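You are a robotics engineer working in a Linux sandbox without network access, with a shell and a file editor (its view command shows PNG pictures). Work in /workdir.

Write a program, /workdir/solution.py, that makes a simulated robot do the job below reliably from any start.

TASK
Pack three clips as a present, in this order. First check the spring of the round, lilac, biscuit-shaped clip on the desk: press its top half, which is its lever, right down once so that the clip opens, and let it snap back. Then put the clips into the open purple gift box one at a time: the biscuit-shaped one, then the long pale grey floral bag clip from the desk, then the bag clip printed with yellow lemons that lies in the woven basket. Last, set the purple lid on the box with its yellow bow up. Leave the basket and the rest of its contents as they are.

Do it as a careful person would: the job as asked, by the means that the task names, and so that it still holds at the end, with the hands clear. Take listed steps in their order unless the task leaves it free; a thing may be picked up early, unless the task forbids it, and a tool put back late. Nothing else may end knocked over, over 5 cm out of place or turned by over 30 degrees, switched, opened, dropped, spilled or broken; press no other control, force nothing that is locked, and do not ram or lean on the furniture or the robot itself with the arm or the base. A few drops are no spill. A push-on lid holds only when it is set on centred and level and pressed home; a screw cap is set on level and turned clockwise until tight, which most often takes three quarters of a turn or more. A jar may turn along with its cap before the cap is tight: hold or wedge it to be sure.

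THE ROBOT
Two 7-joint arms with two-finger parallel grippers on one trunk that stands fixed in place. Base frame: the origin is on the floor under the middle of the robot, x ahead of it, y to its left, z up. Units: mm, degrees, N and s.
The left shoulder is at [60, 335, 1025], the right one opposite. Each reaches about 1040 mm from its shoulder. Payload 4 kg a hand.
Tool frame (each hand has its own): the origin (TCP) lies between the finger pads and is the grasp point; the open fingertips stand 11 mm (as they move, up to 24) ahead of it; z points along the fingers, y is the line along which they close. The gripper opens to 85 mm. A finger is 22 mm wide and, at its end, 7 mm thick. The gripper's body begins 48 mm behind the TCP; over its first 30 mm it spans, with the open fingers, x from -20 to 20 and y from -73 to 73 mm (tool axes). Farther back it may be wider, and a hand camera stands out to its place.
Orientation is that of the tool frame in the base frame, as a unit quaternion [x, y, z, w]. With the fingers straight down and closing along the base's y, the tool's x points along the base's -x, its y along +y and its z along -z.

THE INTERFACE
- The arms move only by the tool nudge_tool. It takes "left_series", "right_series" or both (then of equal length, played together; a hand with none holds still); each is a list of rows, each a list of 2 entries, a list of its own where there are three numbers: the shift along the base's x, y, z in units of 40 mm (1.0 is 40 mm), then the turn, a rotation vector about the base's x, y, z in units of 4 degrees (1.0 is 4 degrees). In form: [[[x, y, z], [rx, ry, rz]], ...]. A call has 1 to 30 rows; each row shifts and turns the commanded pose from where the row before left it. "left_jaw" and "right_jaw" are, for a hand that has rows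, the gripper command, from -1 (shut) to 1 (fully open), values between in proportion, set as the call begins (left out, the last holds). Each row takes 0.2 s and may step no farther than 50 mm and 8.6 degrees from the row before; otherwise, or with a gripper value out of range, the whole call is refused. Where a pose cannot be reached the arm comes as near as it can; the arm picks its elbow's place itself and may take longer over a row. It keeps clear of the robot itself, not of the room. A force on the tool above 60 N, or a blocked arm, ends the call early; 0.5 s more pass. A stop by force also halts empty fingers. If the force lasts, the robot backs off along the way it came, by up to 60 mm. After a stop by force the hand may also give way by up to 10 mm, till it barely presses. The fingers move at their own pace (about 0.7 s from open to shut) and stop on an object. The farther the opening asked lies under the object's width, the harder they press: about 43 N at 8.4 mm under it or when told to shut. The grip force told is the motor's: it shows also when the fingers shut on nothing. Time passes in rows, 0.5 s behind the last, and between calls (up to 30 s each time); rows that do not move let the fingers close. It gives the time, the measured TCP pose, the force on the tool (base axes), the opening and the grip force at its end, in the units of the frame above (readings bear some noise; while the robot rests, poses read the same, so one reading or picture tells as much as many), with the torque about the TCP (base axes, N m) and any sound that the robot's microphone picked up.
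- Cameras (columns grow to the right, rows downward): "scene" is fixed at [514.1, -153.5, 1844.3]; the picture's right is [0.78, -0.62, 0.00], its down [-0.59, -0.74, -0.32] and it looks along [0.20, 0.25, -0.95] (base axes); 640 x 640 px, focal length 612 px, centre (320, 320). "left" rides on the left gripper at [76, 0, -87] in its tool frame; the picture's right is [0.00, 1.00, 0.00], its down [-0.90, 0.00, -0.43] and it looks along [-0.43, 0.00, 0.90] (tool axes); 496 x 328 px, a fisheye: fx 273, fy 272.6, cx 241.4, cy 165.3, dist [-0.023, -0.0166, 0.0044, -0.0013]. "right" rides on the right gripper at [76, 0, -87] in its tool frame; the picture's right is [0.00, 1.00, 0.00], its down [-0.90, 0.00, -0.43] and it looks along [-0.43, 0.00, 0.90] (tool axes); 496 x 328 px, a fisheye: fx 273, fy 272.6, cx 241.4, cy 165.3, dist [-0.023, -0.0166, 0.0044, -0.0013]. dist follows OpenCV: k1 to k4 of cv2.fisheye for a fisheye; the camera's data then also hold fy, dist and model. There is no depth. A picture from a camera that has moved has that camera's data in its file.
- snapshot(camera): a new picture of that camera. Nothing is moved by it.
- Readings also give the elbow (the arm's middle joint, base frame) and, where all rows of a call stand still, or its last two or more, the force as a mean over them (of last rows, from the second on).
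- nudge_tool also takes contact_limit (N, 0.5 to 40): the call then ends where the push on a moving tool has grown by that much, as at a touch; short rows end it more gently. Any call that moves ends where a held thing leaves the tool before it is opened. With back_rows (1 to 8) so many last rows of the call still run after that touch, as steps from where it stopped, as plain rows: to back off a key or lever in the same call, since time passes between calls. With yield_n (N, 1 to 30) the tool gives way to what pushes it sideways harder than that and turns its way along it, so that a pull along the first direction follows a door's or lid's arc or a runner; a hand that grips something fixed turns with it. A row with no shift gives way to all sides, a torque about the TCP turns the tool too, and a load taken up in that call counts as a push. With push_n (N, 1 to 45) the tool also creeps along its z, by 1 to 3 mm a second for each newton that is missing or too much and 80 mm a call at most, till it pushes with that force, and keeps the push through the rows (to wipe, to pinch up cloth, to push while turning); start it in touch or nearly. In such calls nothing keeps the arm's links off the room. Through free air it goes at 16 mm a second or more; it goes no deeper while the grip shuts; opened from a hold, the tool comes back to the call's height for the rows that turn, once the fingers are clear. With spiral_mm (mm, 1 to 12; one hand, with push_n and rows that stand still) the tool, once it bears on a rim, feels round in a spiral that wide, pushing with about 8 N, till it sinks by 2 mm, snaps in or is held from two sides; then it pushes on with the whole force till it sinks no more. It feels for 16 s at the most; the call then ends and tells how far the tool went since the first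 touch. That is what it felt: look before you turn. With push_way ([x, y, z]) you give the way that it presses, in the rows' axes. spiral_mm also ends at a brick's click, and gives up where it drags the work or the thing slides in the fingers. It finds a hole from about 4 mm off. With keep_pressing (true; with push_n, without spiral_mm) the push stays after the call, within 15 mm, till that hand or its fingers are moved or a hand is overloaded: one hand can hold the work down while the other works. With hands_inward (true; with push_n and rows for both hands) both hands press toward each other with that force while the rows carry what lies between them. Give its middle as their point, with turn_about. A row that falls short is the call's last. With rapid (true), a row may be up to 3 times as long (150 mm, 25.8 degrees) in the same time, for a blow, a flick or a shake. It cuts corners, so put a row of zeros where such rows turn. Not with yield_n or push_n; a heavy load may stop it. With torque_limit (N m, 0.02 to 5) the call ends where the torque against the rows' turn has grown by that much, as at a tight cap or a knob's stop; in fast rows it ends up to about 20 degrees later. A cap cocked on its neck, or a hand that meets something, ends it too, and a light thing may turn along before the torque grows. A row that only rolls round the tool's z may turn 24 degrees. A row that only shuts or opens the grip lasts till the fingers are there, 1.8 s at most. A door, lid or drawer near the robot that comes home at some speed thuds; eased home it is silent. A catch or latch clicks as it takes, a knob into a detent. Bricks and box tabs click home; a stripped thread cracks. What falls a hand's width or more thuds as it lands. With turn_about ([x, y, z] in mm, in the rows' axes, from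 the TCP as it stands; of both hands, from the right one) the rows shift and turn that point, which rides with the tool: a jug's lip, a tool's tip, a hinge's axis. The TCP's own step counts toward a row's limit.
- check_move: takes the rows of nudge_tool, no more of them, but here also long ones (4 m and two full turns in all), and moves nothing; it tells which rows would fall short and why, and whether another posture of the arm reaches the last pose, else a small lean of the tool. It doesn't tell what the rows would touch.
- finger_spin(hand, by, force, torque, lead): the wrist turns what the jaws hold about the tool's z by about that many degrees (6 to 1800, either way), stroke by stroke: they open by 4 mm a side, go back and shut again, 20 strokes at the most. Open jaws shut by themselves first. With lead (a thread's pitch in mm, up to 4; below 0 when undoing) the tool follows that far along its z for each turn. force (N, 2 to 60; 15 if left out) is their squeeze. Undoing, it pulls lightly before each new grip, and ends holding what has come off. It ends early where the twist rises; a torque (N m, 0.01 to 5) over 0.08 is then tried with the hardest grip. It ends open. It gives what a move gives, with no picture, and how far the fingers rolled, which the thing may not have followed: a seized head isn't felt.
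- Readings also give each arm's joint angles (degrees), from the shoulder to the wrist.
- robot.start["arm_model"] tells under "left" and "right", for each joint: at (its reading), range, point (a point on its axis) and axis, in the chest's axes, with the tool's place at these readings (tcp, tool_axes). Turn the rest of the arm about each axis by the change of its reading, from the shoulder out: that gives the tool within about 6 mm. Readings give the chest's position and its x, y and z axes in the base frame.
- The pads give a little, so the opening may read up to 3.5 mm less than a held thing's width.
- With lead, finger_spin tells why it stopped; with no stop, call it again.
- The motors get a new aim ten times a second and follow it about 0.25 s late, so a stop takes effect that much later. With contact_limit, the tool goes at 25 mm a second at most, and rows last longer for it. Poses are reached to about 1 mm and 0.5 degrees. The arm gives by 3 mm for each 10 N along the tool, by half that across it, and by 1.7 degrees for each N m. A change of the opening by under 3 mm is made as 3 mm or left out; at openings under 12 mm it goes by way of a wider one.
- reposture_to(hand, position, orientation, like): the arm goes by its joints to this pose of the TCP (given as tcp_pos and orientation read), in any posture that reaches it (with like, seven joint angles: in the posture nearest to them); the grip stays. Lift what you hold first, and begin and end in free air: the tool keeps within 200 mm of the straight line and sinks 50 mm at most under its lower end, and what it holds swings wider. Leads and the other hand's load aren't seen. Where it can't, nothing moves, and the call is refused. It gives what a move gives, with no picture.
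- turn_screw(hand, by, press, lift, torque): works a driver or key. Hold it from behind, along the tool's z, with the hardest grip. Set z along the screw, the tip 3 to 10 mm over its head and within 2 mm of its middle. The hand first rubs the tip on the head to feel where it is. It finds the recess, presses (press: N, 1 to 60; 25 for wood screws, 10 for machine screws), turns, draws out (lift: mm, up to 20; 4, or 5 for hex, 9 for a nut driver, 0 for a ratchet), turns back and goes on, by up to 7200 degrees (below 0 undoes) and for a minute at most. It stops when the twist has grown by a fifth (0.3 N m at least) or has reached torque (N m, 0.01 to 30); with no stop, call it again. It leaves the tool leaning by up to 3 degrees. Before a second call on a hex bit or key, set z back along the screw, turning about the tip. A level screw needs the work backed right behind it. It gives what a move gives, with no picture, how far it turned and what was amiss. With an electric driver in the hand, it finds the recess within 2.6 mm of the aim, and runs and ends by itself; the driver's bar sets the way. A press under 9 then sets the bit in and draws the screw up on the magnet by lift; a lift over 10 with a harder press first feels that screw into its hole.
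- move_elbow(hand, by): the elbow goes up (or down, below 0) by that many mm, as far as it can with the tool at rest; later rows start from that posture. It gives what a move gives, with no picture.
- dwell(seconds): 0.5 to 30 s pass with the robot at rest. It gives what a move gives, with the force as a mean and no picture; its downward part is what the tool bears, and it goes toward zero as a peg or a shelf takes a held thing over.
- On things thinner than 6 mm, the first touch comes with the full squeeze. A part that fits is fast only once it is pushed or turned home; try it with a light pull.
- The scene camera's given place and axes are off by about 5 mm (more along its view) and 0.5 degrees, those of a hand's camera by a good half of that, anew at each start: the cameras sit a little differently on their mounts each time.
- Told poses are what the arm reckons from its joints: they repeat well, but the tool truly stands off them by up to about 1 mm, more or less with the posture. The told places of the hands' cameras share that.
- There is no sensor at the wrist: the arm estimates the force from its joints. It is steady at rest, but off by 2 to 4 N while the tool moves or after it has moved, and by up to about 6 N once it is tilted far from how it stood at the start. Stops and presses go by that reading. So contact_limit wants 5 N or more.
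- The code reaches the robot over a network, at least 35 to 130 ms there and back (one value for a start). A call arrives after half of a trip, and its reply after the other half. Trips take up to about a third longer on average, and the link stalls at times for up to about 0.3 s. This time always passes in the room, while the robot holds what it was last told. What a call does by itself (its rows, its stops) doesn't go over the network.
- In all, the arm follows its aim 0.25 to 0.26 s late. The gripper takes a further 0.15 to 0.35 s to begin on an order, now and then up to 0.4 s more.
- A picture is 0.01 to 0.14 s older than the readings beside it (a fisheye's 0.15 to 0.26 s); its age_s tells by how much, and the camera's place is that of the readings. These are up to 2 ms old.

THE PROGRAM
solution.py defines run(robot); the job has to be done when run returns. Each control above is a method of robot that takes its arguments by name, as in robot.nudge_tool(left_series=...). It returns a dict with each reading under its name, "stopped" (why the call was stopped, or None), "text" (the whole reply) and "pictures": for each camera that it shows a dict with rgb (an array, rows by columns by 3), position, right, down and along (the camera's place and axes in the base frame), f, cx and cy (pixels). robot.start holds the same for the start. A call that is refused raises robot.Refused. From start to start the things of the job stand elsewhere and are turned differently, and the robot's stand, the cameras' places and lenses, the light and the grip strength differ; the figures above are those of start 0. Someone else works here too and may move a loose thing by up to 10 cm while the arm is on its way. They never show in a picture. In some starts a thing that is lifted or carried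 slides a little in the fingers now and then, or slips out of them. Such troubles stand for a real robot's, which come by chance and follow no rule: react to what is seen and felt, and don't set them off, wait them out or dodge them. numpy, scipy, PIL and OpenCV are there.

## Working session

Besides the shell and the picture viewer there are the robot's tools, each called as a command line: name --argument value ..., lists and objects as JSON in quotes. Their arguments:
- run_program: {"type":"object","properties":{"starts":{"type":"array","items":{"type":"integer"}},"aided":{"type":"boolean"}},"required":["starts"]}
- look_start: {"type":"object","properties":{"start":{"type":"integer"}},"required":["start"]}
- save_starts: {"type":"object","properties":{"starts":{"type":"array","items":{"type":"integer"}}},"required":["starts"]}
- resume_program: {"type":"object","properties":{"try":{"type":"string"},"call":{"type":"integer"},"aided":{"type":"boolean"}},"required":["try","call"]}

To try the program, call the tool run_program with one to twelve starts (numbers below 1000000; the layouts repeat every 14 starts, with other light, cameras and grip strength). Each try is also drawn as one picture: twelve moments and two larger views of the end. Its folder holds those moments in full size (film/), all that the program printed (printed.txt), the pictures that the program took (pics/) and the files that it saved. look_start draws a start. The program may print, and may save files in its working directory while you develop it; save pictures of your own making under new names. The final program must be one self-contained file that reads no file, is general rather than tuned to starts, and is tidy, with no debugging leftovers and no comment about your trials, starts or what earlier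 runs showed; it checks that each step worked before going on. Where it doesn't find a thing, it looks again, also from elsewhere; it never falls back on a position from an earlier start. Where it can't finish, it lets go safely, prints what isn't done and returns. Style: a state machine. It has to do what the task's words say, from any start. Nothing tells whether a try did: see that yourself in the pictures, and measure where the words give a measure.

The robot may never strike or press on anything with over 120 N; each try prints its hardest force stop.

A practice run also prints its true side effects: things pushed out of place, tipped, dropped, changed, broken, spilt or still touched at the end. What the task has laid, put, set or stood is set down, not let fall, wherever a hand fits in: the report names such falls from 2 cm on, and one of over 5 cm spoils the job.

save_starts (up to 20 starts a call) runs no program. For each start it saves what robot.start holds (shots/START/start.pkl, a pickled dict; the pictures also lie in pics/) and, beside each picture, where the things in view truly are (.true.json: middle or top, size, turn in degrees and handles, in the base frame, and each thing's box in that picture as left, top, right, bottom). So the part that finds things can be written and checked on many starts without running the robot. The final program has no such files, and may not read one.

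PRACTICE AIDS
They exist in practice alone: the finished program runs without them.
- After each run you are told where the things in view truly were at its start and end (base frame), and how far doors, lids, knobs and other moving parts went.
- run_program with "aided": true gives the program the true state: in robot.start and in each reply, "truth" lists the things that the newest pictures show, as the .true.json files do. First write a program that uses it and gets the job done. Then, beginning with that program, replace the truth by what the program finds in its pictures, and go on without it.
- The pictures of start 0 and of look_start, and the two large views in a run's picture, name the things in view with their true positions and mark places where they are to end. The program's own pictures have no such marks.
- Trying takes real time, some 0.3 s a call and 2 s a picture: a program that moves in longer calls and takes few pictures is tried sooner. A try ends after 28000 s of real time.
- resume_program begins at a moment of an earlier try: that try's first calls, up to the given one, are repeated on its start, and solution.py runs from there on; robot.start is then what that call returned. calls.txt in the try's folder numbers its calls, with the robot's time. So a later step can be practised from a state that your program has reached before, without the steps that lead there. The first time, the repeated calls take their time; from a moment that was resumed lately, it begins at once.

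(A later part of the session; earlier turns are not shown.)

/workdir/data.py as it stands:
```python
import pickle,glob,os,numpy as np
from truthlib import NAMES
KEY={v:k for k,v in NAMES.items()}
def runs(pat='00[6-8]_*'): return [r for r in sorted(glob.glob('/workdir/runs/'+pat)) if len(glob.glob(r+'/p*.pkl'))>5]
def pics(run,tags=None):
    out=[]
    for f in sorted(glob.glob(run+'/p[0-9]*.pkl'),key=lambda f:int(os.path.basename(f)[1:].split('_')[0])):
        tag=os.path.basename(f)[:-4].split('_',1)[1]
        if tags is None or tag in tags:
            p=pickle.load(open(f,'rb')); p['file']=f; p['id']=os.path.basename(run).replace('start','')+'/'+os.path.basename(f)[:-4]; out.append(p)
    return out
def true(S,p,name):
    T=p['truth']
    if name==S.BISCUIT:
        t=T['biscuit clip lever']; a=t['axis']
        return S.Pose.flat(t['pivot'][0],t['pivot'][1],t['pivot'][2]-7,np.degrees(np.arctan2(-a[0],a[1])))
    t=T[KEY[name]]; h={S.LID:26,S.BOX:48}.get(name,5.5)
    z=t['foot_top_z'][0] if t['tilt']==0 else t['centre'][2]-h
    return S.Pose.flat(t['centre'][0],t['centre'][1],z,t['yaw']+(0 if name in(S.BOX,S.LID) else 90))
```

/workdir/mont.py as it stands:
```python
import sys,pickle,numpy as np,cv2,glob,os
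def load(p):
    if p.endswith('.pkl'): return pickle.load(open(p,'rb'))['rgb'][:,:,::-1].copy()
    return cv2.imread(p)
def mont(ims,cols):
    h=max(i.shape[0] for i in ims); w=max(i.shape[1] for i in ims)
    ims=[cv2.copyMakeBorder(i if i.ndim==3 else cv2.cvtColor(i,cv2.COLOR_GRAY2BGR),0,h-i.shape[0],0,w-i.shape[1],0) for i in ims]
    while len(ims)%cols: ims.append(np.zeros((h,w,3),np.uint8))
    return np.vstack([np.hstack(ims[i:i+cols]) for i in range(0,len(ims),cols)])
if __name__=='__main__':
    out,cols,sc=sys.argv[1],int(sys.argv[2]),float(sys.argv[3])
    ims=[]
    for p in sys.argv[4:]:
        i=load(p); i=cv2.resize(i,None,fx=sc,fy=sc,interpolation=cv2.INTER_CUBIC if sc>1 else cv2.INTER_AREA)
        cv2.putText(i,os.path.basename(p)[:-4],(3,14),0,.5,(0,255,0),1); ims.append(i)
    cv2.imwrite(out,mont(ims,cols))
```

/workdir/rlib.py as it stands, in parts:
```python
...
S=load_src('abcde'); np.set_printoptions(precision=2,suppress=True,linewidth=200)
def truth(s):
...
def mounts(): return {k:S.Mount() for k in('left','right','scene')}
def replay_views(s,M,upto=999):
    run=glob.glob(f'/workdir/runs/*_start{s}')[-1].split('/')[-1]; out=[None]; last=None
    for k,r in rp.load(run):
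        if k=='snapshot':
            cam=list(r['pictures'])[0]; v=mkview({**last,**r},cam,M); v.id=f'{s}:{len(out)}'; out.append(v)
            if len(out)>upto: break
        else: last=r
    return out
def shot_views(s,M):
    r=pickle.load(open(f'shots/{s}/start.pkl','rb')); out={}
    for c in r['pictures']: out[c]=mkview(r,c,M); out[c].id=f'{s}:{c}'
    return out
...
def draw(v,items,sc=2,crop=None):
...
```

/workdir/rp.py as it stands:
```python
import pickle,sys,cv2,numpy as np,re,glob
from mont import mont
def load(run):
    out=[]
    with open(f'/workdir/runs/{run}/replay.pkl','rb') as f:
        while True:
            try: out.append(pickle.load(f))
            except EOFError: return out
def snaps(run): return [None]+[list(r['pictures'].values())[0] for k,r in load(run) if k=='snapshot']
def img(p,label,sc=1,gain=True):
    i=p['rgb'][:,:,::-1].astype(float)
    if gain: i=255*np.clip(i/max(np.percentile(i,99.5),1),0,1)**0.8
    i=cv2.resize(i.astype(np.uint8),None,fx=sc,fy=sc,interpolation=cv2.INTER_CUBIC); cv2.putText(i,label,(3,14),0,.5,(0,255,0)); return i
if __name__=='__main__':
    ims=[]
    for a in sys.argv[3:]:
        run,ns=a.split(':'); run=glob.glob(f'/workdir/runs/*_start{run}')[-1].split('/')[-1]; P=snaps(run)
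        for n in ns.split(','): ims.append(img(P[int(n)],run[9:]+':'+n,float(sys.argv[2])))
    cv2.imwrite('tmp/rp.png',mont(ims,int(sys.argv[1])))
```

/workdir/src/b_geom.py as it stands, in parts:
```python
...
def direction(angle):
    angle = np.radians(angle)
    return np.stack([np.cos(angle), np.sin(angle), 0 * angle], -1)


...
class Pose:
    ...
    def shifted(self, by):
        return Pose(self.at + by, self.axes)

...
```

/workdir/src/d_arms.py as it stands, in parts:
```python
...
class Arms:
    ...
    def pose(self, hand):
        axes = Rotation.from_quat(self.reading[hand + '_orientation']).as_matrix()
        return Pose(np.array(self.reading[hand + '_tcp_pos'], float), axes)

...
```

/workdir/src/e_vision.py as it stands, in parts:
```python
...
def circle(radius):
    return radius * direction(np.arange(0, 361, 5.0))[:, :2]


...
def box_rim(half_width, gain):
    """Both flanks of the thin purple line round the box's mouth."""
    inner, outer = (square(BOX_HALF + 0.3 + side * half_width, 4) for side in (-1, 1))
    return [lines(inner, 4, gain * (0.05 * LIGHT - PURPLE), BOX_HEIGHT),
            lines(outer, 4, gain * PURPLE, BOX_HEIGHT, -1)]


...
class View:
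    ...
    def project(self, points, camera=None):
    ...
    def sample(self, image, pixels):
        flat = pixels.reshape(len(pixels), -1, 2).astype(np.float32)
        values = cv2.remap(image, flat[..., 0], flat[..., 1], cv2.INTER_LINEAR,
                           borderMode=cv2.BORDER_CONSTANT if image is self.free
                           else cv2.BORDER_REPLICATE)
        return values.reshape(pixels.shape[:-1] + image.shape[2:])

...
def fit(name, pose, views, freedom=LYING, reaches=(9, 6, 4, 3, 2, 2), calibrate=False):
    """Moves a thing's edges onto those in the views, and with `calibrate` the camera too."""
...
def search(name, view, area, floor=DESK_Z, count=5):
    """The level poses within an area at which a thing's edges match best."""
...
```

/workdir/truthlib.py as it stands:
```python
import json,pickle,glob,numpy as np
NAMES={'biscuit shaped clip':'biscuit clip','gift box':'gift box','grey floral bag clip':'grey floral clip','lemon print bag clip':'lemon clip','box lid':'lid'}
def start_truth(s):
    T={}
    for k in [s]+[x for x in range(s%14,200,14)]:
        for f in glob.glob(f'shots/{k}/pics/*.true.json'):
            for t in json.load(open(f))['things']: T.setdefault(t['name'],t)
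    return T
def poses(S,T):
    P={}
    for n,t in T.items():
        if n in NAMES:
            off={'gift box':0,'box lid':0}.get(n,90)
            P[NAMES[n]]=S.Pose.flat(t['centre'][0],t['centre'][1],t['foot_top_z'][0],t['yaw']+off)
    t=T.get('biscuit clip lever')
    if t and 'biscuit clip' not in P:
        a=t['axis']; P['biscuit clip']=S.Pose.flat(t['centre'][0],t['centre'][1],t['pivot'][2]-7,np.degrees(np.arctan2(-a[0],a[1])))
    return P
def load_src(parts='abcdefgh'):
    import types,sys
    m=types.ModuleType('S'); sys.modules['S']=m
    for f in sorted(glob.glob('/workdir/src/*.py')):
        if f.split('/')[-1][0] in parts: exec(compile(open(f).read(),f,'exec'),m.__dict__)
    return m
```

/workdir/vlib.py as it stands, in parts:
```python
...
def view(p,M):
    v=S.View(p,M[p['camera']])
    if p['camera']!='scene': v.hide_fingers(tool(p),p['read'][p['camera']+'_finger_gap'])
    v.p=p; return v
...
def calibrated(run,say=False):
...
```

```bash
cd /workdir && sed -i 's/square(BOX_HALF + 0.3 + side \* half_width, 4)/square(BOX_HALF - 0.4 + side * half_width, 4)/' src/e_vision.py && (python t_misc.py | tail -14 > tmp/o1 & python t_find.py > tmp/o2; wait); cat tmp/o1; cut -c1-210 tmp/o2
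```

```text
_start0 top [0.2 1.5 0.2] joint [ 0.9 -0.2  0.9] 0.68/0.68 lid [-0.2  1.4  0.1] relT [-0.4 -0.1 -0.2] relJ [-1.1  1.6 -0.8]
_start1 top [ 1.6  0.7 -0.5] joint [ 1.2  2.1 -0.5] 0.60/0.84 lid [ 0.8  0.4 -0.1] relT [-0.8 -0.4  0.4] relJ [-0.4 -1.7  0.4]
start11 top [-0.7 -0.  -0.5] joint [-0.7  1.2 -0.6] 0.52/1.00 lid [-1.3  1.7 -0.2] relT [-0.6  1.7  0.3] relJ [-0.6  0.5  0.4]
_start8 top [-0.1 -0.5  0.2] joint [ 0.6 -0.2  0.2] 0.51/0.86 lid [-0.2  0.2  0.2] relT [-0.2  0.6 -0. ] relJ [-0.9  0.3 -0. ]
start10 top [-0.3  0.5  0.2] joint [ 0.  -0.5  0.4] 0.62/1.00 lid [-0.7  0.7 -0.4] relT [-0.4  0.2 -0.6] relJ [-0.7  1.2 -0.8]
start12 top [-0.1  1.1 -0.3] joint [ 0.1  1.9 -0.2] 0.63/1.00 lid [-0.5  2.   0.2] relT [-0.5  0.9  0.5] relJ [-0.7  0.1  0.4]
_start2 top [-1.  -1.1  0.2] joint [-0.5  0.2  0.6] 0.66/1.00 lid [0.1 0.3 0.2] relT [ 1.1  1.4 -0. ] relJ [ 0.6  0.2 -0.5]
start28 top [-0.5  0.1  0.4] joint [ 0.3 -0.2  0.4] 0.66/0.95 lid [-0.7  0.7  0.6] relT [-0.2  0.5  0.2] relJ [-1.   0.9  0.2]
start29 top [-0.1 -1.5 -0.8] joint [ 0.8 -1.1 -0.4] 0.52/1.00 lid [-0.4  0.1 -0.7] relT [-0.3  1.6  0.1] relJ [-1.2  1.2 -0.3]
_start3 top [-1.9 -0.4 -0.2] joint [-0.7  0.2 -0.1] 0.67/0.81 lid [-2.7 -0.1  0.7] relT [-0.8  0.3  0.9] relJ [-2.  -0.3  0.8]
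_start4 top [-0.   0.1 -0.1] joint [0.9 0.6 0. ] 0.68/0.86 lid [-0.9  0.2  0. ] relT [-0.9  0.2  0.2] relJ [-1.8 -0.3  0. ]
_start5 top [ 1.9 -0.5 -0.2] joint [ 1.9 -0.5 -0.4] 0.59/0.95 lid [ 0.9 -0.1  0.1] relT [-1.   0.3  0.3] relJ [-1.   0.4  0.4]
_start6 top [ 0.5 -0.2 -0.6] joint [ 0.7 -0.5 -0.5] 0.71/0.93 lid [-0.3  0.7 -0.2] relT [-0.8  0.9  0.4] relJ [-1.   1.2  0.3]
_start7 top [-1.2 -0.2 -0.2] joint [-0.3 -0.5 -0.1] 0.59/1.00 lid [-1.3  1.5 -0.7] relT [-0.1  1.6 -0.4] relJ [-0.9  2.  -0.5]
biscuit absent       0.04 0.04 0.04 0.05 0.05 0.05 0.05 0.05 0.05 0.05 0.05 0.06 0.06 0.06 0.06 0.07 0.07 0.07 0.07 0.07 0.07 0.07 0.07 0.08 0.08 0.09 0.10 0.10 0.11 0.11 0.13 0.14 0.16 0.17 0.19
biscuit moved        0.70 0.72 0.88 0.90 0.90 0.91 0.91 0.92 0.92 0.92 0.92 0.92 0.92 0.92 0.92 0.93 0.93 0.93 0.93 0.93 0.93 0.93 0.94 0.94 0.94 0.94 0.94 0.94 0.95 0.95 0.95 0.95 0.95! 0.96 0.97
biscuit stay         0.69 0.72 0.88 0.90 0.91 0.91 0.91 0.92 0.92 0.92 0.92 0.92 0.92 0.92 0.92 0.93 0.93 0.93 0.93 0.93 0.93 0.94 0.94 0.94 0.94 0.94 0.94 0.94 0.94 0.95 0.95 0.95 0.95!3 0.97 0.97
biscuithover absent  0.04 0.05 0.05 0.06 0.07 0.07 0.08 0.08 0.08 0.09 0.10 0.10 0.10 0.11 0.12 0.12 0.14
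biscuithover moved   0.90 0.91 0.92 0.92 0.92 0.93 0.93 0.93 0.93 0.94 0.94 0.94 0.95 0.95 0.95 0.96 0.96
biscuithover stay    0.89 0.91 0.92 0.92 0.92 0.93 0.93 0.93 0.93 0.93 0.94 0.94 0.95 0.95 0.95 0.95 0.96
biscuitnear absent   0.02 0.03 0.04 0.04 0.05 0.05 0.05 0.05 0.06 0.07 0.07 0.08 0.08 0.09 0.14 0.18 0.27
biscuitnear moved    0.27! 0.82 0.83 0.87 0.89 0.90 0.91 0.91 0.91 0.92 0.93 0.93 0.93 0.93 0.94 0.94 0.95
biscuitnear stay     0.28!83 0.83 0.83 0.85 0.89 0.90 0.90 0.91 0.91 0.92 0.92 0.92 0.93 0.93 0.93 0.94 0.94
grey absent          0.11 0.26 0.28 0.31 0.32 0.32 0.34 0.36 0.39 0.39 0.42 0.47 0.50 0.53 0.54
grey moved           0.77 0.79 0.82 0.83 0.83 0.84 0.84 0.85 0.85 0.86 0.87 0.87! 0.88 0.88 0.90
grey stay            0.77 0.79 0.82 0.83 0.83 0.84 0.84 0.85 0.85 0.86 0.87 0.87!3 0.88 0.88 0.90
greyhover absent     0.10 0.19 0.20 0.20 0.28 0.31 0.36 0.38 0.38 0.42 0.42 0.46 0.46 0.48 0.50
greyhover moved      0.76 0.82 0.83 0.84 0.85 0.85 0.87 0.88 0.89 0.90 0.90 0.90 0.91 0.92 0.92
greyhover stay       0.76 0.82 0.83 0.84 0.85 0.85 0.87 0.88 0.89 0.90 0.90 0.90 0.91 0.92 0.92
greynear absent      0.13 0.19 0.21 0.25 0.27 0.28 0.29 0.30 0.31 0.35 0.38 0.39 0.43 0.49 0.60
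greynear moved       0.43! 0.48 0.60 0.65 0.67 0.68 0.69 0.70 0.72 0.73 0.74 0.74 0.74 0.75 0.82
greynear stay        0.43!122 0.60 0.61 0.65 0.67 0.68 0.69 0.70 0.72 0.73 0.74 0.74 0.74 0.75 0.82
in biscuitpacked     B-- B-- B-- B-- B-- B-- B-- B-- B-- B-- B-- B-- B-- B--
in box               --- --- --- --- --- --- --- --- --- --- --- --- --- --- --- ---
in greypacked        BG- BG- BG- BG- BG- BG- BG- BG- BG- BG- BG- BG- BG- BG-
in lemonpacked       -GL -GL -GL -GL BGL BGL BGL BGL BGL BGL BGL BGL BGL BGL
lemon absent         0.18 0.25 0.26 0.26 0.26 0.27 0.27 0.28 0.29 0.29 0.30 0.33 0.34 0.34
lemon moved          0.65 0.65 0.65 0.65! 0.66 0.66 0.66 0.67 0.68 0.69 0.70 0.70 0.71 0.71
lemon stay           0.65 0.65!3 0.66 0.66 0.66 0.66 0.66 0.67 0.68 0.69 0.70 0.70 0.71 0.71
lemonhover absent    0.21 0.26 0.26 0.26 0.26 0.26 0.27 0.27 0.28 0.28 0.29 0.29 0.29 0.30
lemonhover moved     0.64 0.64 0.64 0.64! 0.65 0.66 0.66 0.66 0.67 0.67 0.68 0.68 0.71 0.72
lemonhover stay      0.63 0.63!4 0.64 0.64 0.65 0.66 0.66 0.67 0.67 0.67 0.68 0.68 0.71 0.72
lemonnear absent     0.14 0.15 0.16 0.18 0.21 0.21 0.23 0.24 0.24 0.25 0.26 0.26 0.27 0.27
lemonnear moved      0.61 0.62 0.64 0.65 0.65 0.65 0.66 0.66 0.66 0.67 0.68 0.69 0.69 0.70
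lemonnear stay       0.61 0.62 0.62 0.65 0.65 0.65 0.65 0.65 0.65 0.66 0.67 0.68 0.69 0.70
lid absent           0.00 0.01 0.03 0.03 0.03 0.04 0.05 0.06 0.09 0.13 0.16 0.19 0.24 0.32 0.38
lid moved            0.64 0.67 0.70 0.70 0.71 0.72 0.73! 0.75 0.75 0.76 0.77 0.78 0.78 0.79 0.81
lid stay             0.64 0.67 0.70 0.70 0.71 0.72 0.73!3 0.75 0.75 0.76 0.78 0.78 0.78 0.79 0.81
lidhover absent      0.02 0.02 0.02 0.03 0.03 0.04 0.04 0.05 0.05 0.06 0.14 0.15 0.16 0.29 0.33
lidhover moved       0.38 0.43 0.46 0.48 0.52 0.52 0.56 0.61 0.63 0.73 0.76 0.77 0.79 0.83 0.83
lidhover stay        0.38 0.43 0.46 0.48 0.52 0.52 0.55 0.61 0.63 0.73 0.76 0.77 0.79 0.83 0.83
lidnear absent       0.00 0.00 0.00 0.01 0.01 0.01 0.02 0.02 0.02 0.03 0.04 0.05 0.06 0.08 0.26
lidnear moved        0.48 0.49 0.50 0.55 0.57 0.58 0.60! 0.64 0.68 0.75 0.77 0.79 0.79 0.83 0.84
lidnear stay         0.48 0.49 0.50 0.55 0.57 0.58 0.60!4 0.64 0.68 0.75 0.77 0.79 0.79 0.83 0.84
presshover absent    0.03 0.05 0.05 0.05 0.05 0.06 0.06 0.07 0.07 0.07 0.11 0.11 0.11 0.11 0.12 0.15
presshover moved     0.90 0.91 0.91 0.92 0.92 0.92 0.93 0.93 0.93 0.93 0.93 0.93 0.93 0.93! 0.94 0.95
presshover stay      0.90 0.91 0.91 0.92 0.92 0.92 0.92 0.92 0.92 0.92!3 0.93 0.93 0.93 0.93 0.93 0.95
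pressready absent    0.00 0.00 0.00 0.00 0.04 0.04 0.05 0.05 0.05 0.06 0.06 0.06 0.07 0.11 0.13 0.13
pressready moved     0.00! 0.05! 0.07! 0.09! 0.15! 0.56 0.57 0.62! 0.66! 0.67 0.69 0.70 0.71 0.73! 0.76 0.86
pressready stay      0.00 0.00 0.62 0.67 0.67 0.70 0.71 0.72 0.72 0.73 0.73 0.76 0.77 0.79 0.79 0.87
```

```bash
cd /workdir && for s in 105 109 111 112 113 114 115; do echo == $s; grep -E "^Setback" runs/010_start$s/log.txt | cut -c1-120; done; echo; sed -n '/^PICK/,$p' runs/010_start108/log.txt | grep -vE "^    [0-9]+\.[0-9]+ [lr] n" | cut -c1-130 | head -120
```

```text
== 105
Setback in STOW: the right hand was stopped: stopped in row 23 (right hand): the held thing left the tool; the commanded
== 109
Setback in CALIBRATE: the gift box has been moved
Setback in CAP: the right hand was stopped: stopped in row 4 (right hand): the held thing left the tool; the commanded p
== 111
Setback in PICK: the biscuit clip is no longer where it was
== 112
Setback in PRESS: the biscuit clip is no longer where it was
== 113
== 114
Setback in PICK: the right hand was stopped: stopped in row 2 (right hand): the held thing left the tool; the commanded 
== 115

PICK ['biscuit clip']
      grasp left [705.1  61.8 787. ] rel 0 lean [  0. -25.   0.] gap 54 cost 0.5
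    snap 16 left
      find biscuit clip (714.1 64.3 760.0 y15.5 t0.0) d1.5 0.92/1.00
    snap 17 left
      find biscuit clip (713.0 63.5 760.0 y15.5 t0.0) d1.3 0.91/1.00
STOW ['biscuit clip']
    snap 18 left
      find gift box (661.0 -145.6 760.1 y7.3 t0.0) d0.9 0.72/0.65
      fit box_has_stayed gift box (661.0 -145.6 760.2 y7.3 t0.0) d0.0 0.72/0.65
Setback in STOW: the biscuit clip has slipped out
RECOVER ['biscuit clip']
CHECK ['biscuit clip']
    snap 19 left
      find gift box (660.6 -144.9 760.1 y7.0 t0.0) d0.1 0.75/0.98
      find biscuit clip (683.1 -163.1 757.3 y-37.9 t0.0) d4.0 0.69/1.00
Done: put the biscuit clip in the box
FIND ['grey floral clip']
    snap 20 right
      find grey floral clip (802.6 -176.7 760.1 y30.0 t0.0) d21.7 0.82/1.00
PICK ['grey floral clip']
      grasp right [ 814.1 -171.5  787.5] rel 11 lean [ -0. -20.   0.] gap 45.65 cost 2.7
    snap 21 right
      find grey floral clip (802.6 -176.7 760.1 y30.2 t0.0) d0.0 0.83/1.00
    snap 22 right
      find grey floral clip (803.6 -176.6 760.4 y29.5 t0.0) d1.0 0.71/1.00
STOW ['grey floral clip']
    snap 23 right
      find gift box (662.1 -145.4 760.0 y7.5 t0.0) d1.5 0.71/0.50
      fit box_has_stayed gift box (662.1 -145.4 760.0 y7.5 t0.0) d0.0 0.71/0.50
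    snap 24 right
      find gift box (662.4 -145.8 760.0 y7.4 t0.0) d2.0 0.79/0.44
      fit box_has_stayed gift box (662.4 -145.8 760.1 y7.4 t0.0) d0.0 0.79/0.44
CHECK ['grey floral clip']
    snap 25 right
      find gift box (661.7 -146.1 760.0 y7.4 t0.0) d1.7 0.73/0.98
      find grey floral clip (652.0 -127.8 766.9 y49.0 t4.3) d2.1 0.56/1.00
Done: put the grey floral clip in the box
FIND ['lemon clip']
    snap 26 left
      find lemon clip (880.0 283.4 769.1 y21.1 t0.0) d21.5 0.62/1.00
      fit find basket (1011.9 236.1 760.1 y3.6 t0.0) d7.0 0.26/0.49
PICK ['lemon clip']
      grasp left [889.5 285.6 802.4] rel -26 lean [ 17. -24.   0.] gap 47.3 cost 41.1
    snap 27 left
      find lemon clip (878.9 283.9 769.0 y20.1 t0.0) d1.1 0.63/0.51
    snap 28 left
      find lemon clip (879.0 284.3 769.1 y20.9 t0.0) d0.4 0.63/0.81
Setback in PICK: the fingers did not close on the lemon clip
RECOVER ['lemon clip']
FIND ['lemon clip']
    snap 29 left
      find lemon clip (881.0 293.5 769.0 y17.0 t0.0) d9.4 0.61/1.00
      fit find basket (1007.4 238.7 760.2 y3.6 t0.0) d5.2 0.20/0.48
PICK ['lemon clip']
      grasp left [890.8 296.8 800.5] rel -24 lean [ 10. -25.   0.] gap 47.3 cost 30.1
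    snap 30 left
      find lemon clip (880.8 293.8 769.0 y17.0 t0.0) d0.4 0.62/0.83
    snap 31 left
      find lemon clip (880.4 293.4 769.1 y17.5 t0.0) d0.5 0.58/0.86
Setback in PICK: the left hand was stopped: stopped in row 2 (left hand): the held thing left the tool; the commanded pose is now 
RECOVER ['lemon clip']
CHECK ['lemon clip']
    snap 32 left
      find gift box (660.4 -144.5 760.0 y7.1 t0.0) d2.0 0.76/1.00
FIND ['lemon clip']
    snap 33 left
      find lemon clip (881.4 296.4 769.0 y4.6 t0.0) d1.8 0.61/1.00
      fit find basket (1003.3 239.2 760.3 y3.6 t0.1) d4.1 0.22/0.48
PICK ['lemon clip']
      grasp left [893.4 298.1 798.9] rel -23 lean [  6. -20.   0.] gap 47.3 cost 10.8
    snap 34 left
      find lemon clip (881.2 296.6 769.0 y4.5 t0.0) d0.3 0.63/0.93
    snap 35 left
      find lemon clip (880.6 296.9 769.1 y4.5 t0.0) d0.6 0.63/0.94
STOW ['lemon clip']
    snap 36 left
      find gift box (660.2 -145.2 759.9 y7.1 t0.0) d0.7 0.72/0.57
      fit box_has_stayed gift box (660.3 -145.2 759.8 y7.1 t0.0) d0.0 0.72/0.57
    snap 37 left
      find gift box (660.8 -144.4 760.0 y7.1 t0.0) d0.4 0.90/0.42
      fit box_has_stayed gift box (660.7 -144.4 760.1 y7.1 t0.0) d0.0 0.90/0.42
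CHECK ['lemon clip']
    snap 38 left
      find gift box (660.8 -144.9 760.0 y7.0 t0.0) d0.5 0.78/1.00
      find lemon clip (681.7 -148.6 769.6 y-114.6 t2.4) d2.6 0.45/1.00
Done: put the lemon clip in the box
FIND ['lid']
    snap 39 right
      find lid (635.4 -462.5 760.7 y48.8 t0.0) d23.0 0.77/1.00
    snap 40 right
      find gift box (661.4 -146.1 760.3 y7.4 t0.0) d1.4 0.77/1.00
PICK ['lid']
      grasp right [ 635.4 -462.5  816.9] rel 5 lean [0. 0. 0.] gap 44 cost 0.0
    snap 41 right
      find lid (634.7 -462.1 760.3 y49.0 t0.0) d0.8 0.67/0.92
    snap 42 right
      find lid (634.8 -462.6 760.2 y48.9 t0.1) d0.5 0.66/0.82
CAP ['lid']
    snap 43 right
    snap 44 right
      find gift box (661.7 -146.0 760.1 y7.4 t0.0) d0.2 0.54/0.89
      find gift box (662.0 -145.3 760.0 y7.8 t0.0) d1.0 0.62/0.96
      fit box_has_stayed gift box (661.7 -145.7 760.0 y7.5 t0.0) d0.4 0.58/0.98
    snap 45 right
      fit cap lid (663.9 -146.0 863.0 y7.3 t1.8) d2.1 0.62/0.68
CHECK ['lid']
FIND ['lid']
    snap 46 right
      find lid (664.3 -153.8 794.1 y6.6 t6.6) d9.0 0.22/1.00
      find lid (662.9 -144.2 829.6 y6.5 t3.7) d1.1 0.61/1.00
      find lid (660.6 -144.2 833.9 y6.5 t0.9) d1.9 0.72/1.00
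      find lid (660.6 -144.1 834.1 y6.5 t1.0) d1.9 0.72/1.00
Done: set the lid on the box
RETREAT []
```

```bash
cd /workdir && awk '/^FIND \[.lemon/{f=1} /^STOW \[.lemon/{f=0} f' runs/010_start108/log.txt | grep -E "^    [0-9]+\.[0-9]+ [lr] n|grasp|Setb" | cut -c1-200; python rp.py 3 1.3 108:26,28,29,31,33,35
```

```text
    138.9 r n9 [400.1, -418.5, 1029.6] h-0 l1 F[1.3, 0.1, 0.5] g85.0/0.1 q[102, 0, 71, 15]  
    142.3 l n13 [837.2, 262.8, 906.2] h0 l15 F[-0.4, 0.0, -1.2] g85.3/0.0 q[22, -1, 77, -5]  
      grasp left [889.5 285.6 802.4] rel -26 lean [ 17. -24.   0.] gap 47.3 cost 41.1
    145.0 l n5 [888.9, 286.1, 914.6] h-5 l30 F[0.3, 1.3, -1.2] g47.2/0.0 q[20, 8, 69, -6]  
    149.7 l n3 [889.1, 285.6, 832.3] h-5 l30 F[0.8, 0.2, -1.4] g47.2/0.0 q[31, 9, 56, -9] CL 
    151.4 l n2 [888.1, 286.5, 833.0] h-5 l29 F[1.5, 0.4, -2.1] g47.2/0.0 q[30, 8, 57, -9]  
    153.4 l n2 [888.3, 286.5, 801.7] h-5 l29 F[0.8, -0.9, 0.3] g47.2/0.1 q[32, 9, 54, -10] CL 
    160.0 l n6 [889.2, 286.1, 805.9] h-5 l30 F[0.0, 0.3, 2.2] g27.7/2.3 q[32, 9, 53, -10]  
Setback in PICK: the fingers did not close on the lemon clip
    162.2 l n6 [888.9, 286.4, 804.0] h-5 l29 F[0.1, -0.8, 0.5] g36.7/0.8 q[31, 9, 54, -10]  
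    163.3 l n2 [888.8, 286.6, 832.7] h-5 l29 F[1.9, 1.1, -1.3] g36.4/0.1 q[30, 8, 57, -9]  
    164.6 l n3 [888.3, 286.6, 915.0] h-5 l29 F[1.4, 1.0, -1.6] g36.4/0.0 q[21, 8, 68, -6]  
    166.2 l n5 [827.7, 283.5, 905.3] h-0 l15 F[0.6, -0.4, -1.7] g85.3/0.1 q[29, -1, 73, -3]  
      grasp left [890.8 296.8 800.5] rel -24 lean [ 10. -25.   0.] gap 47.3 cost 30.1
    168.7 l n4 [890.7, 296.8, 914.0] h-7 l26 F[1.3, 0.3, -0.9] g47.2/0.1 q[23, 4, 66, 1]  
    173.5 l n3 [890.7, 298.0, 830.7] h-7 l27 F[0.5, 0.4, 0.0] g47.2/0.1 q[34, 4, 52, -1] CL 
    175.2 l n2 [890.3, 296.1, 830.3] h-7 l27 F[1.2, 0.1, -1.2] g47.2/0.1 q[34, 4, 52, -2]  
    177.2 l n2 [890.1, 296.5, 800.9] h-7 l27 F[1.9, 0.8, -2.1] g47.2/0.2 q[36, 4, 49, -2] CL 
    179.3 l n6 [890.1, 296.5, 800.9] h-7 l27 F[1.8, 1.1, -1.1] g35.3/17.7 q[36, 4, 49, -2]  
    180.5 l n2 [889.9, 296.9, 831.0] h-7 l27 F[0.3, 1.1, -1.6] g26.3/0.0 q[34, 4, 52, -2]  ['stopped in row 2 (left hand): the held thing left the tool; the commanded pose is now the measured one']
Setback in PICK: the left hand was stopped: stopped in row 2 (left hand): the held thing left the tool; the commanded pose is now the measured one
    182.7 l n6 [889.9, 297.0, 830.8] h-7 l27 F[0.3, 1.0, -1.8] g35.3/0.0 q[34, 4, 52, -2]  
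    183.8 l n2 [890.6, 296.8, 861.4] h-7 l27 F[1.0, -1.5, -2.2] g35.3/0.0 q[32, 4, 56, -1]  
    185.0 l n3 [889.7, 296.7, 914.6] h-7 l27 F[1.8, -1.5, -1.7] g35.3/0.0 q[25, 4, 64, 0]  
    189.0 l n13 [611.0, -146.0, 936.8] h-0 l15 F[-0.1, 0.3, -1.4] g85.3/0.1 q[35, 3, 77, -44]  
    193.1 l n13 [827.4, 295.9, 904.9] h0 l15 F[0.4, -0.4, -1.8] g85.3/0.0 q[30, -2, 73, -2]  
      grasp left [893.4 298.1 798.9] rel -23 lean [  6. -20.   0.] gap 47.3 cost 10.8
    196.4 l n5 [893.4, 298.3, 915.3] h-18 l24 F[0.6, -0.3, -1.5] g47.2/0.0 q[16, -1, 70, 16]  
    201.4 l n3 [892.5, 298.3, 828.4] h-18 l22 F[-0.5, 0.9, -1.5] g47.2/0.1 q[19, -1, 65, 16] CL 
    203.1 l n2 [892.5, 298.1, 828.6] h-19 l21 F[1.6, 1.4, -1.4] g47.2/0.0 q[13, -1, 70, 17]  
    205.0 l n2 [893.2, 298.7, 799.8] h-18 l21 F[1.7, -0.6, -1.9] g47.2/0.1 q[17, -1, 65, 16] CL 
    207.2 l n6 [893.0, 298.6, 800.6] h-18 l21 F[2.3, -0.3, -0.7] g36.0/18.7 q[17, -1, 65, 16]  
    208.3 l n2 [893.4, 298.9, 829.6] h-18 l21 F[1.4, 1.3, -1.3] g36.0/18.7 q[16, -1, 67, 16]  
    210.2 l n3 [892.8, 299.3, 912.6] h-19 l24 F[1.5, 0.5, -1.3] g36.0/18.5 q[18, -1, 69, 17]  
```

View /workdir/tmp/rp.png

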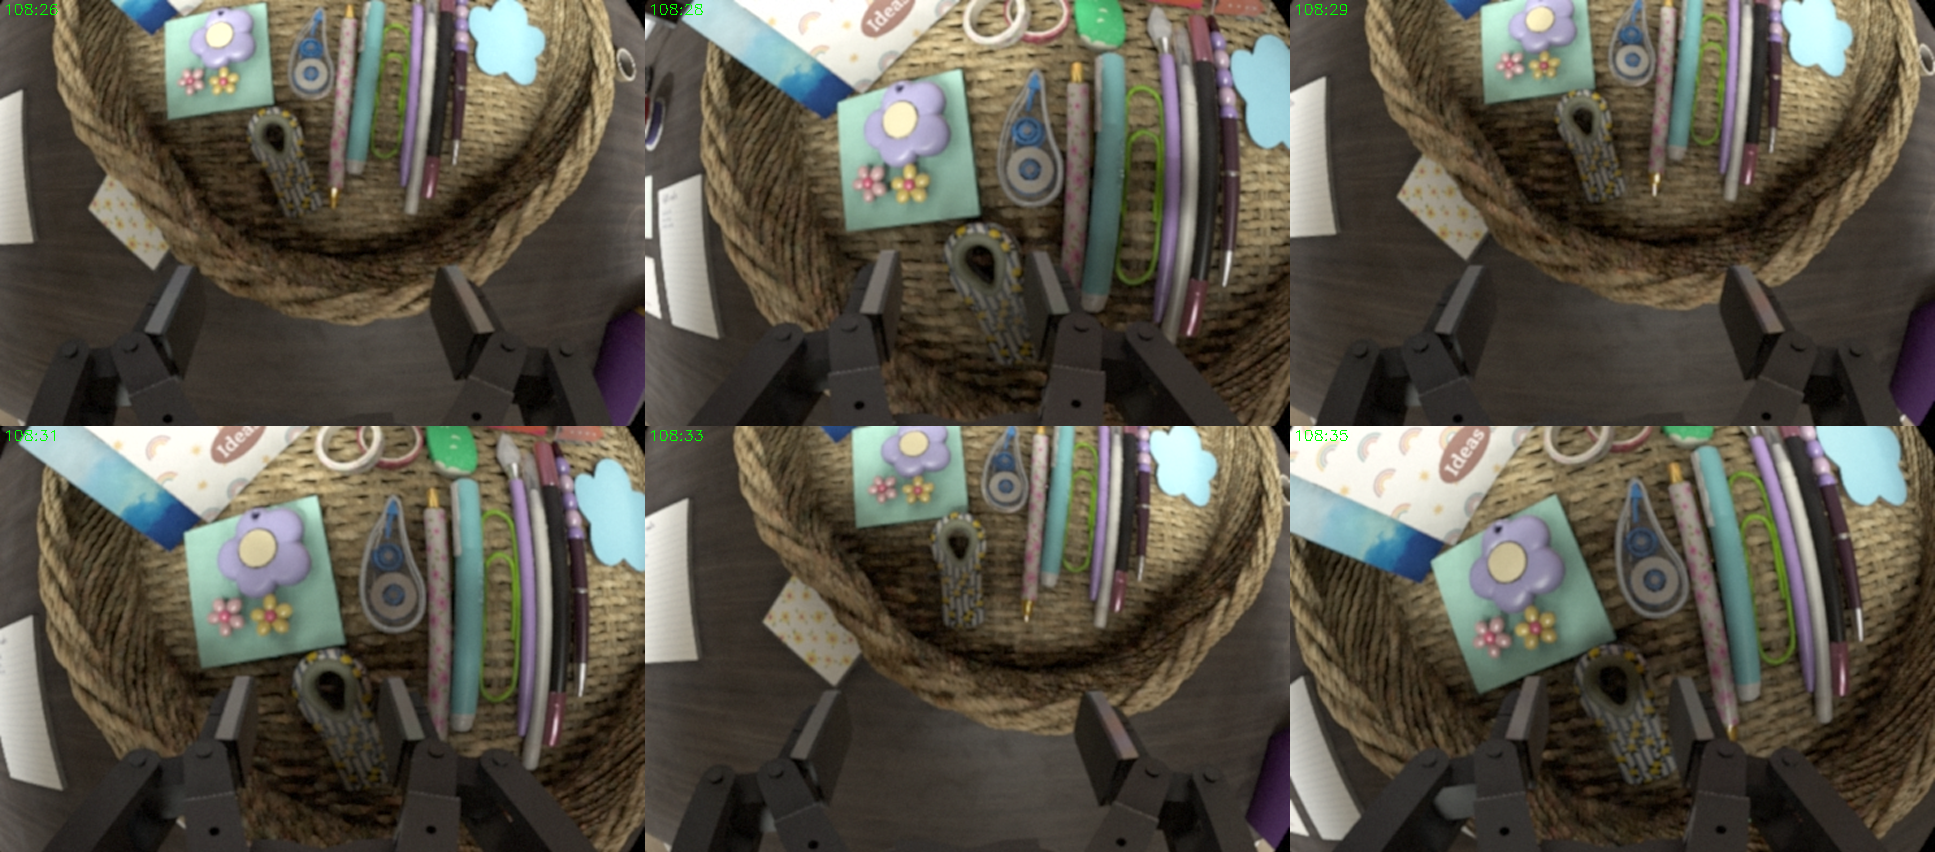

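```bash
cd /workdir && cat > t_bk.py <<'E'
from rlib import *
import sys
ims=[]
for s,ns,c in [(108,(26,29,33,35),(1003.3,239.2))]:
    M=mounts(); V=replay_views(s,M,36); t=truth(s)[S.BOX]
    S.fit(S.BOX,t,[v for v in V[6:9]],reaches=(12,9,6,4,3,2,2,2),calibrate=True)
    b=truth(s)[S.LEMON].shifted([125,-48,-9]); print(b.at)
    for n in ns[::3]:
        v=V[n]; im=draw(v,[],2)
        for r,z,col in((178,9,(0,255,0)),(178,72,(0,0,255)),(208,60,(255,255,0)),(193,72,(255,0,255))):
            for u in v.project(b.at+r*S.direction(np.arange(0,360,3.))+[0,0,z])*2+.5: cv2.circle(im,tuple(np.round(u).astype(int).tolist()),1,col,-1)
        ims.append(im)
for s in (3,7):
    M=mounts(); v=shot_views(s,M)['left']; b=truth(s)[S.LEMON].shifted([125,-48,-9]); im=draw(v,[],4,(b.at+[-80,0,30],120))
    x0=np.round(v.project(b.at+[-80,0,30]))-120
    for r,z,col in((178,9,(0,255,0)),(178,72,(0,0,255)),(208,60,(255,255,0)),(193,72,(255,0,255))):
        for u in (v.project(b.at+r*S.direction(np.arange(0,360,3.))+[0,0,z])-x0)*4+1.5: cv2.circle(im,tuple(np.round(u).astype(int).tolist()),1,col,-1)
    ims.append(im[:656])
cv2.imwrite('tmp/bk.png',mont(ims,2))
E
python t_bk.py; grep -n "basket" -i tmp/src_aided/*.py | head -20
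```

```text
[1005.  235.  760.]
tmp/src_aided/a_head.py:25:BASKET_RADIUS, BASKET_RIM, BASKET_FLOOR = 208.0, 72.0, 9.0
tmp/src_aided/a_head.py:31:BOX, LID, BASKET = 'gift box', 'lid', 'basket'
tmp/src_aided/b_geom.py:191:    if name == BASKET:
tmp/src_aided/b_geom.py:192:        wall = np.abs(np.hypot(x, y) - (BASKET_RADIUS - 13)) - 13
tmp/src_aided/b_geom.py:193:        return above_and_beside(wall, z - BASKET_RIM)
tmp/src_aided/e_vision.py:75:    BASKET: [polyline(circle(BASKET_RADIUS), 12, -6 * COOL + LIGHT, BASKET_RIM - 12)],
tmp/src_aided/e_vision.py:78:MAP_CELL = {BOX: 3.0, LID: 3.0, BASKET: 6.0, BISCUIT: 1.5, GREY: 1.5, LEMON: 1.5}
tmp/src_aided/e_vision.py:244:    yaws = [0] if name in (BISCUIT, BASKET) else np.arange(0, SYMMETRY.get(name, 360), 360 / rim / 2)
```

View /workdir/tmp/bk.png

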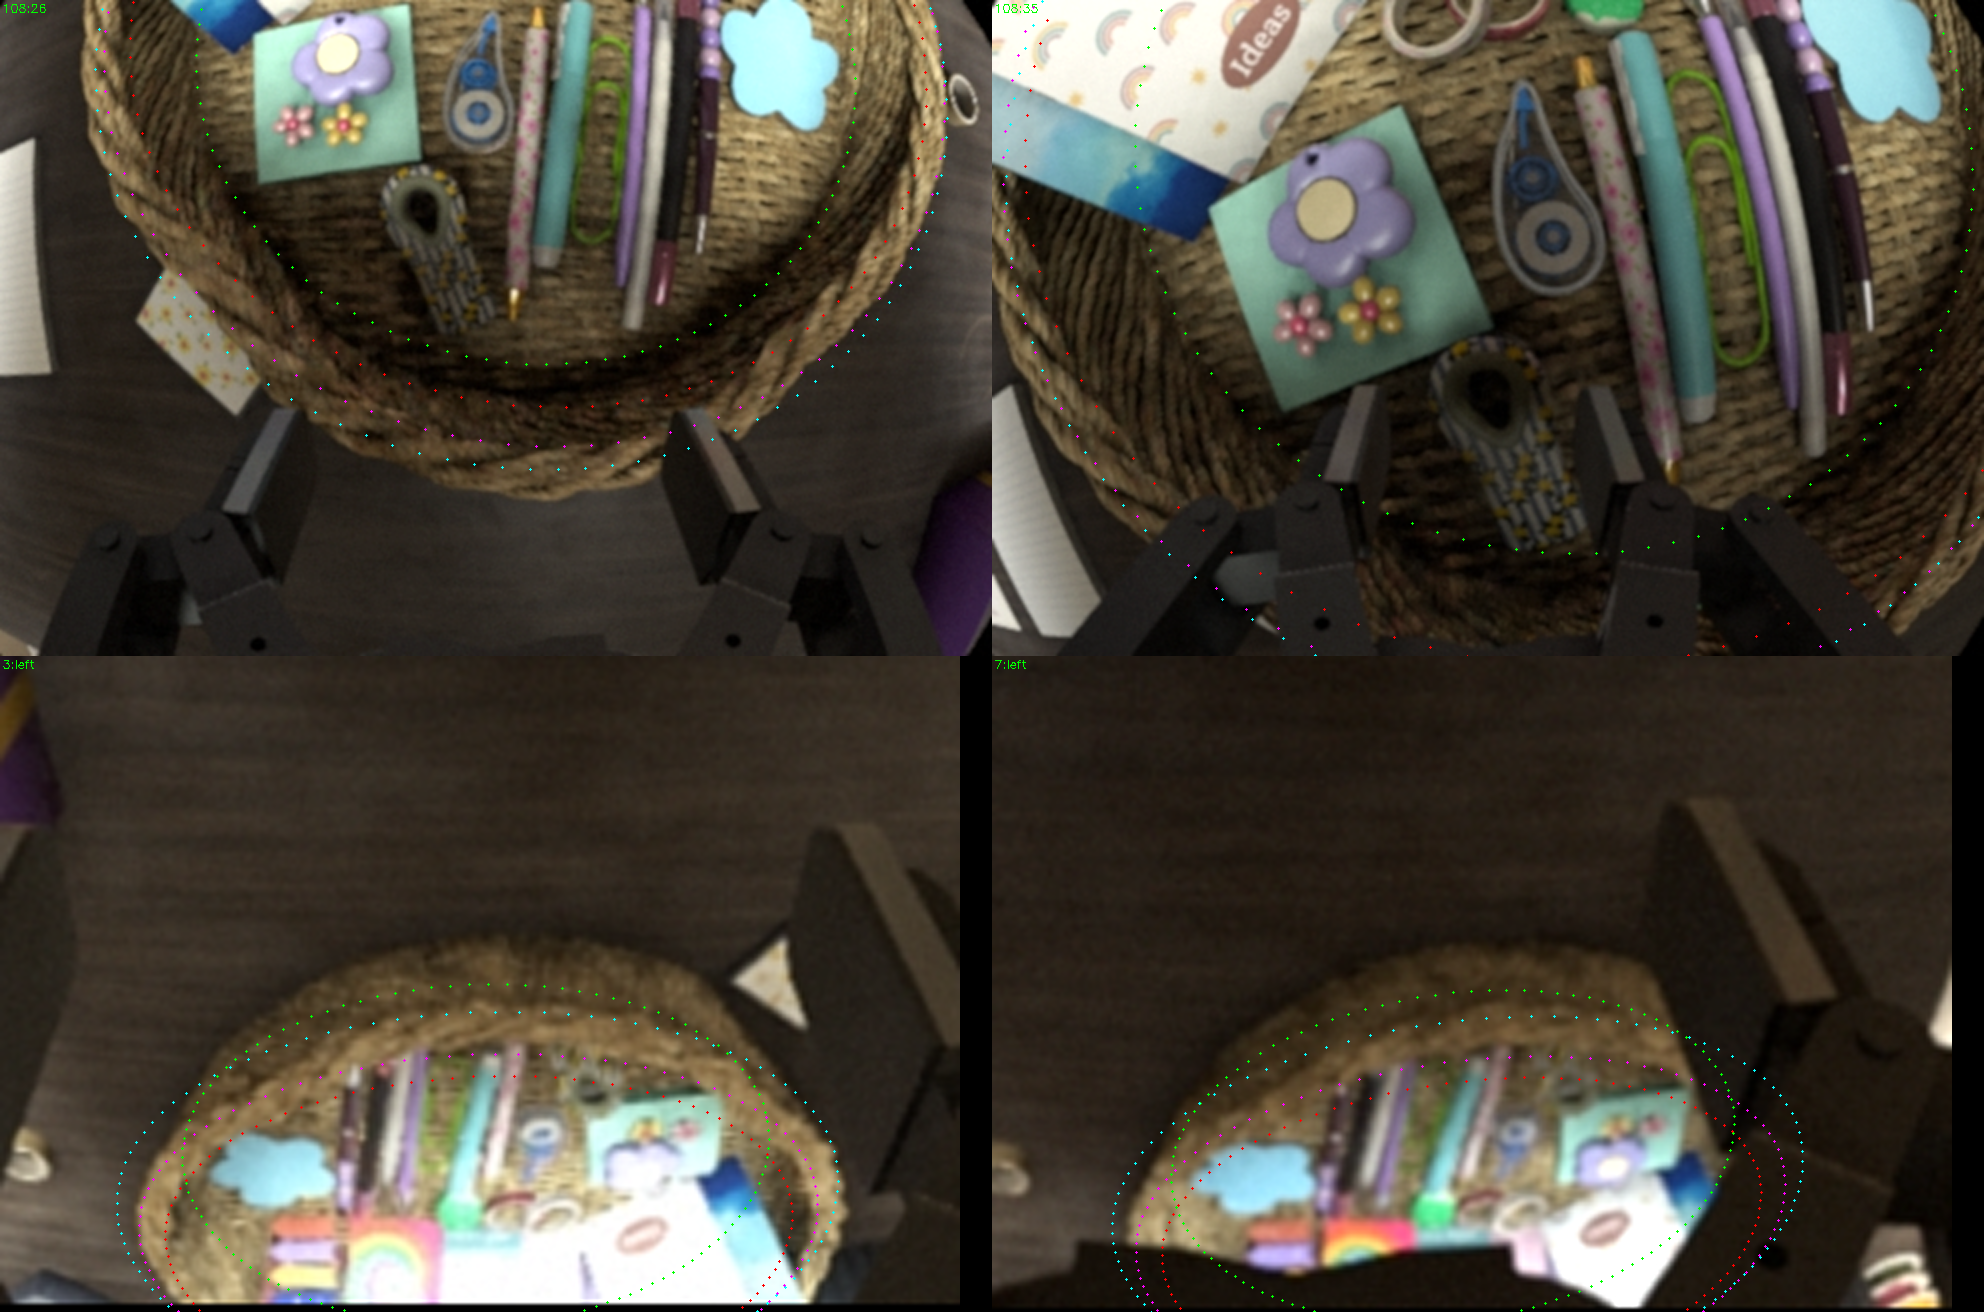

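```bash
cd /workdir && cat > t_bk2.py <<'E'
import vlib; from vlib import *
import rlib
ims=[]
xs=np.arange(-260,261.); 
def rect(v,b,z):
    P=b+np.stack(np.broadcast_arrays(-xs[:,None],-xs[None,:],z),-1); px=v.project(P)
    c=v.sample(v.rgb,px); f=v.sample(v.free,px); return c/np.median(c[f>0])*f[...,None],f
def show(A,F):
    im=np.clip((A/np.maximum(F,1)[...,None])**.8*90,0,255).astype(np.uint8)[:,:,::-1].copy(); im=cv2.resize(im,None,fx=1.8,fy=1.8,interpolation=cv2.INTER_CUBIC)
    for r,col in((180,(0,255,0)),(200,(0,0,255)),(220,(255,255,0))):
        for u in (260.5+r*S.direction(np.arange(0,360,5.))[:,:2])*1.8: cv2.circle(im,tuple(np.round(u).astype(int).tolist()),1,col,-1)
    return im
A=F=0
for r in runs():
    M=calibrated(r)
    for p in pics(r,('lemon',))[:1]:
        t=true(S,p,S.LEMON); print(t.at,round(t.yaw),end='; ')
        a,f=rect(view(p,M),t.at+[125,-48,-9],65.); A=A+a; F=F+f.astype(int)
ims.append(show(A,F)); A=F=0
for r in runs():
    p=pics(r,('scene',))[0]; v=view(p,mounts()); t=true(S,p,S.LEMON)
    f=S.fit(S.LEMON,t,[v],reaches=(9,6,4,3,2,2)); C=S.search(S.LEMON,v,[(m-30,m+30) for m in t.at[:2]],769,1)
    if not C or C[0].score<.25: continue
    a,f=rect(v,C[0].pose.at+[125,-48,-9],65.); A=A+a; F=F+f.astype(int)
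ims.append(show(A,F))
cv2.imwrite('tmp/bk.png',mont(ims,2))
E
python t_bk2.py
```

```text
[880. 333. 769.] 21; [780. 333. 769.] 21; [830. 283. 769.] 21; [830. 283. 769.] 21; [880. 283. 769.] 21; [880. 283. 769.] 21; [880. 333. 769.] 21; [880. 333. 769.] 21; [780. 333. 769.] 21; [780. 233. 769.] 21; [830. 283. 769.] 21; [830. 283. 769.] 21; [880. 283. 769.] 21; [780. 333. 769.] 21; 
```

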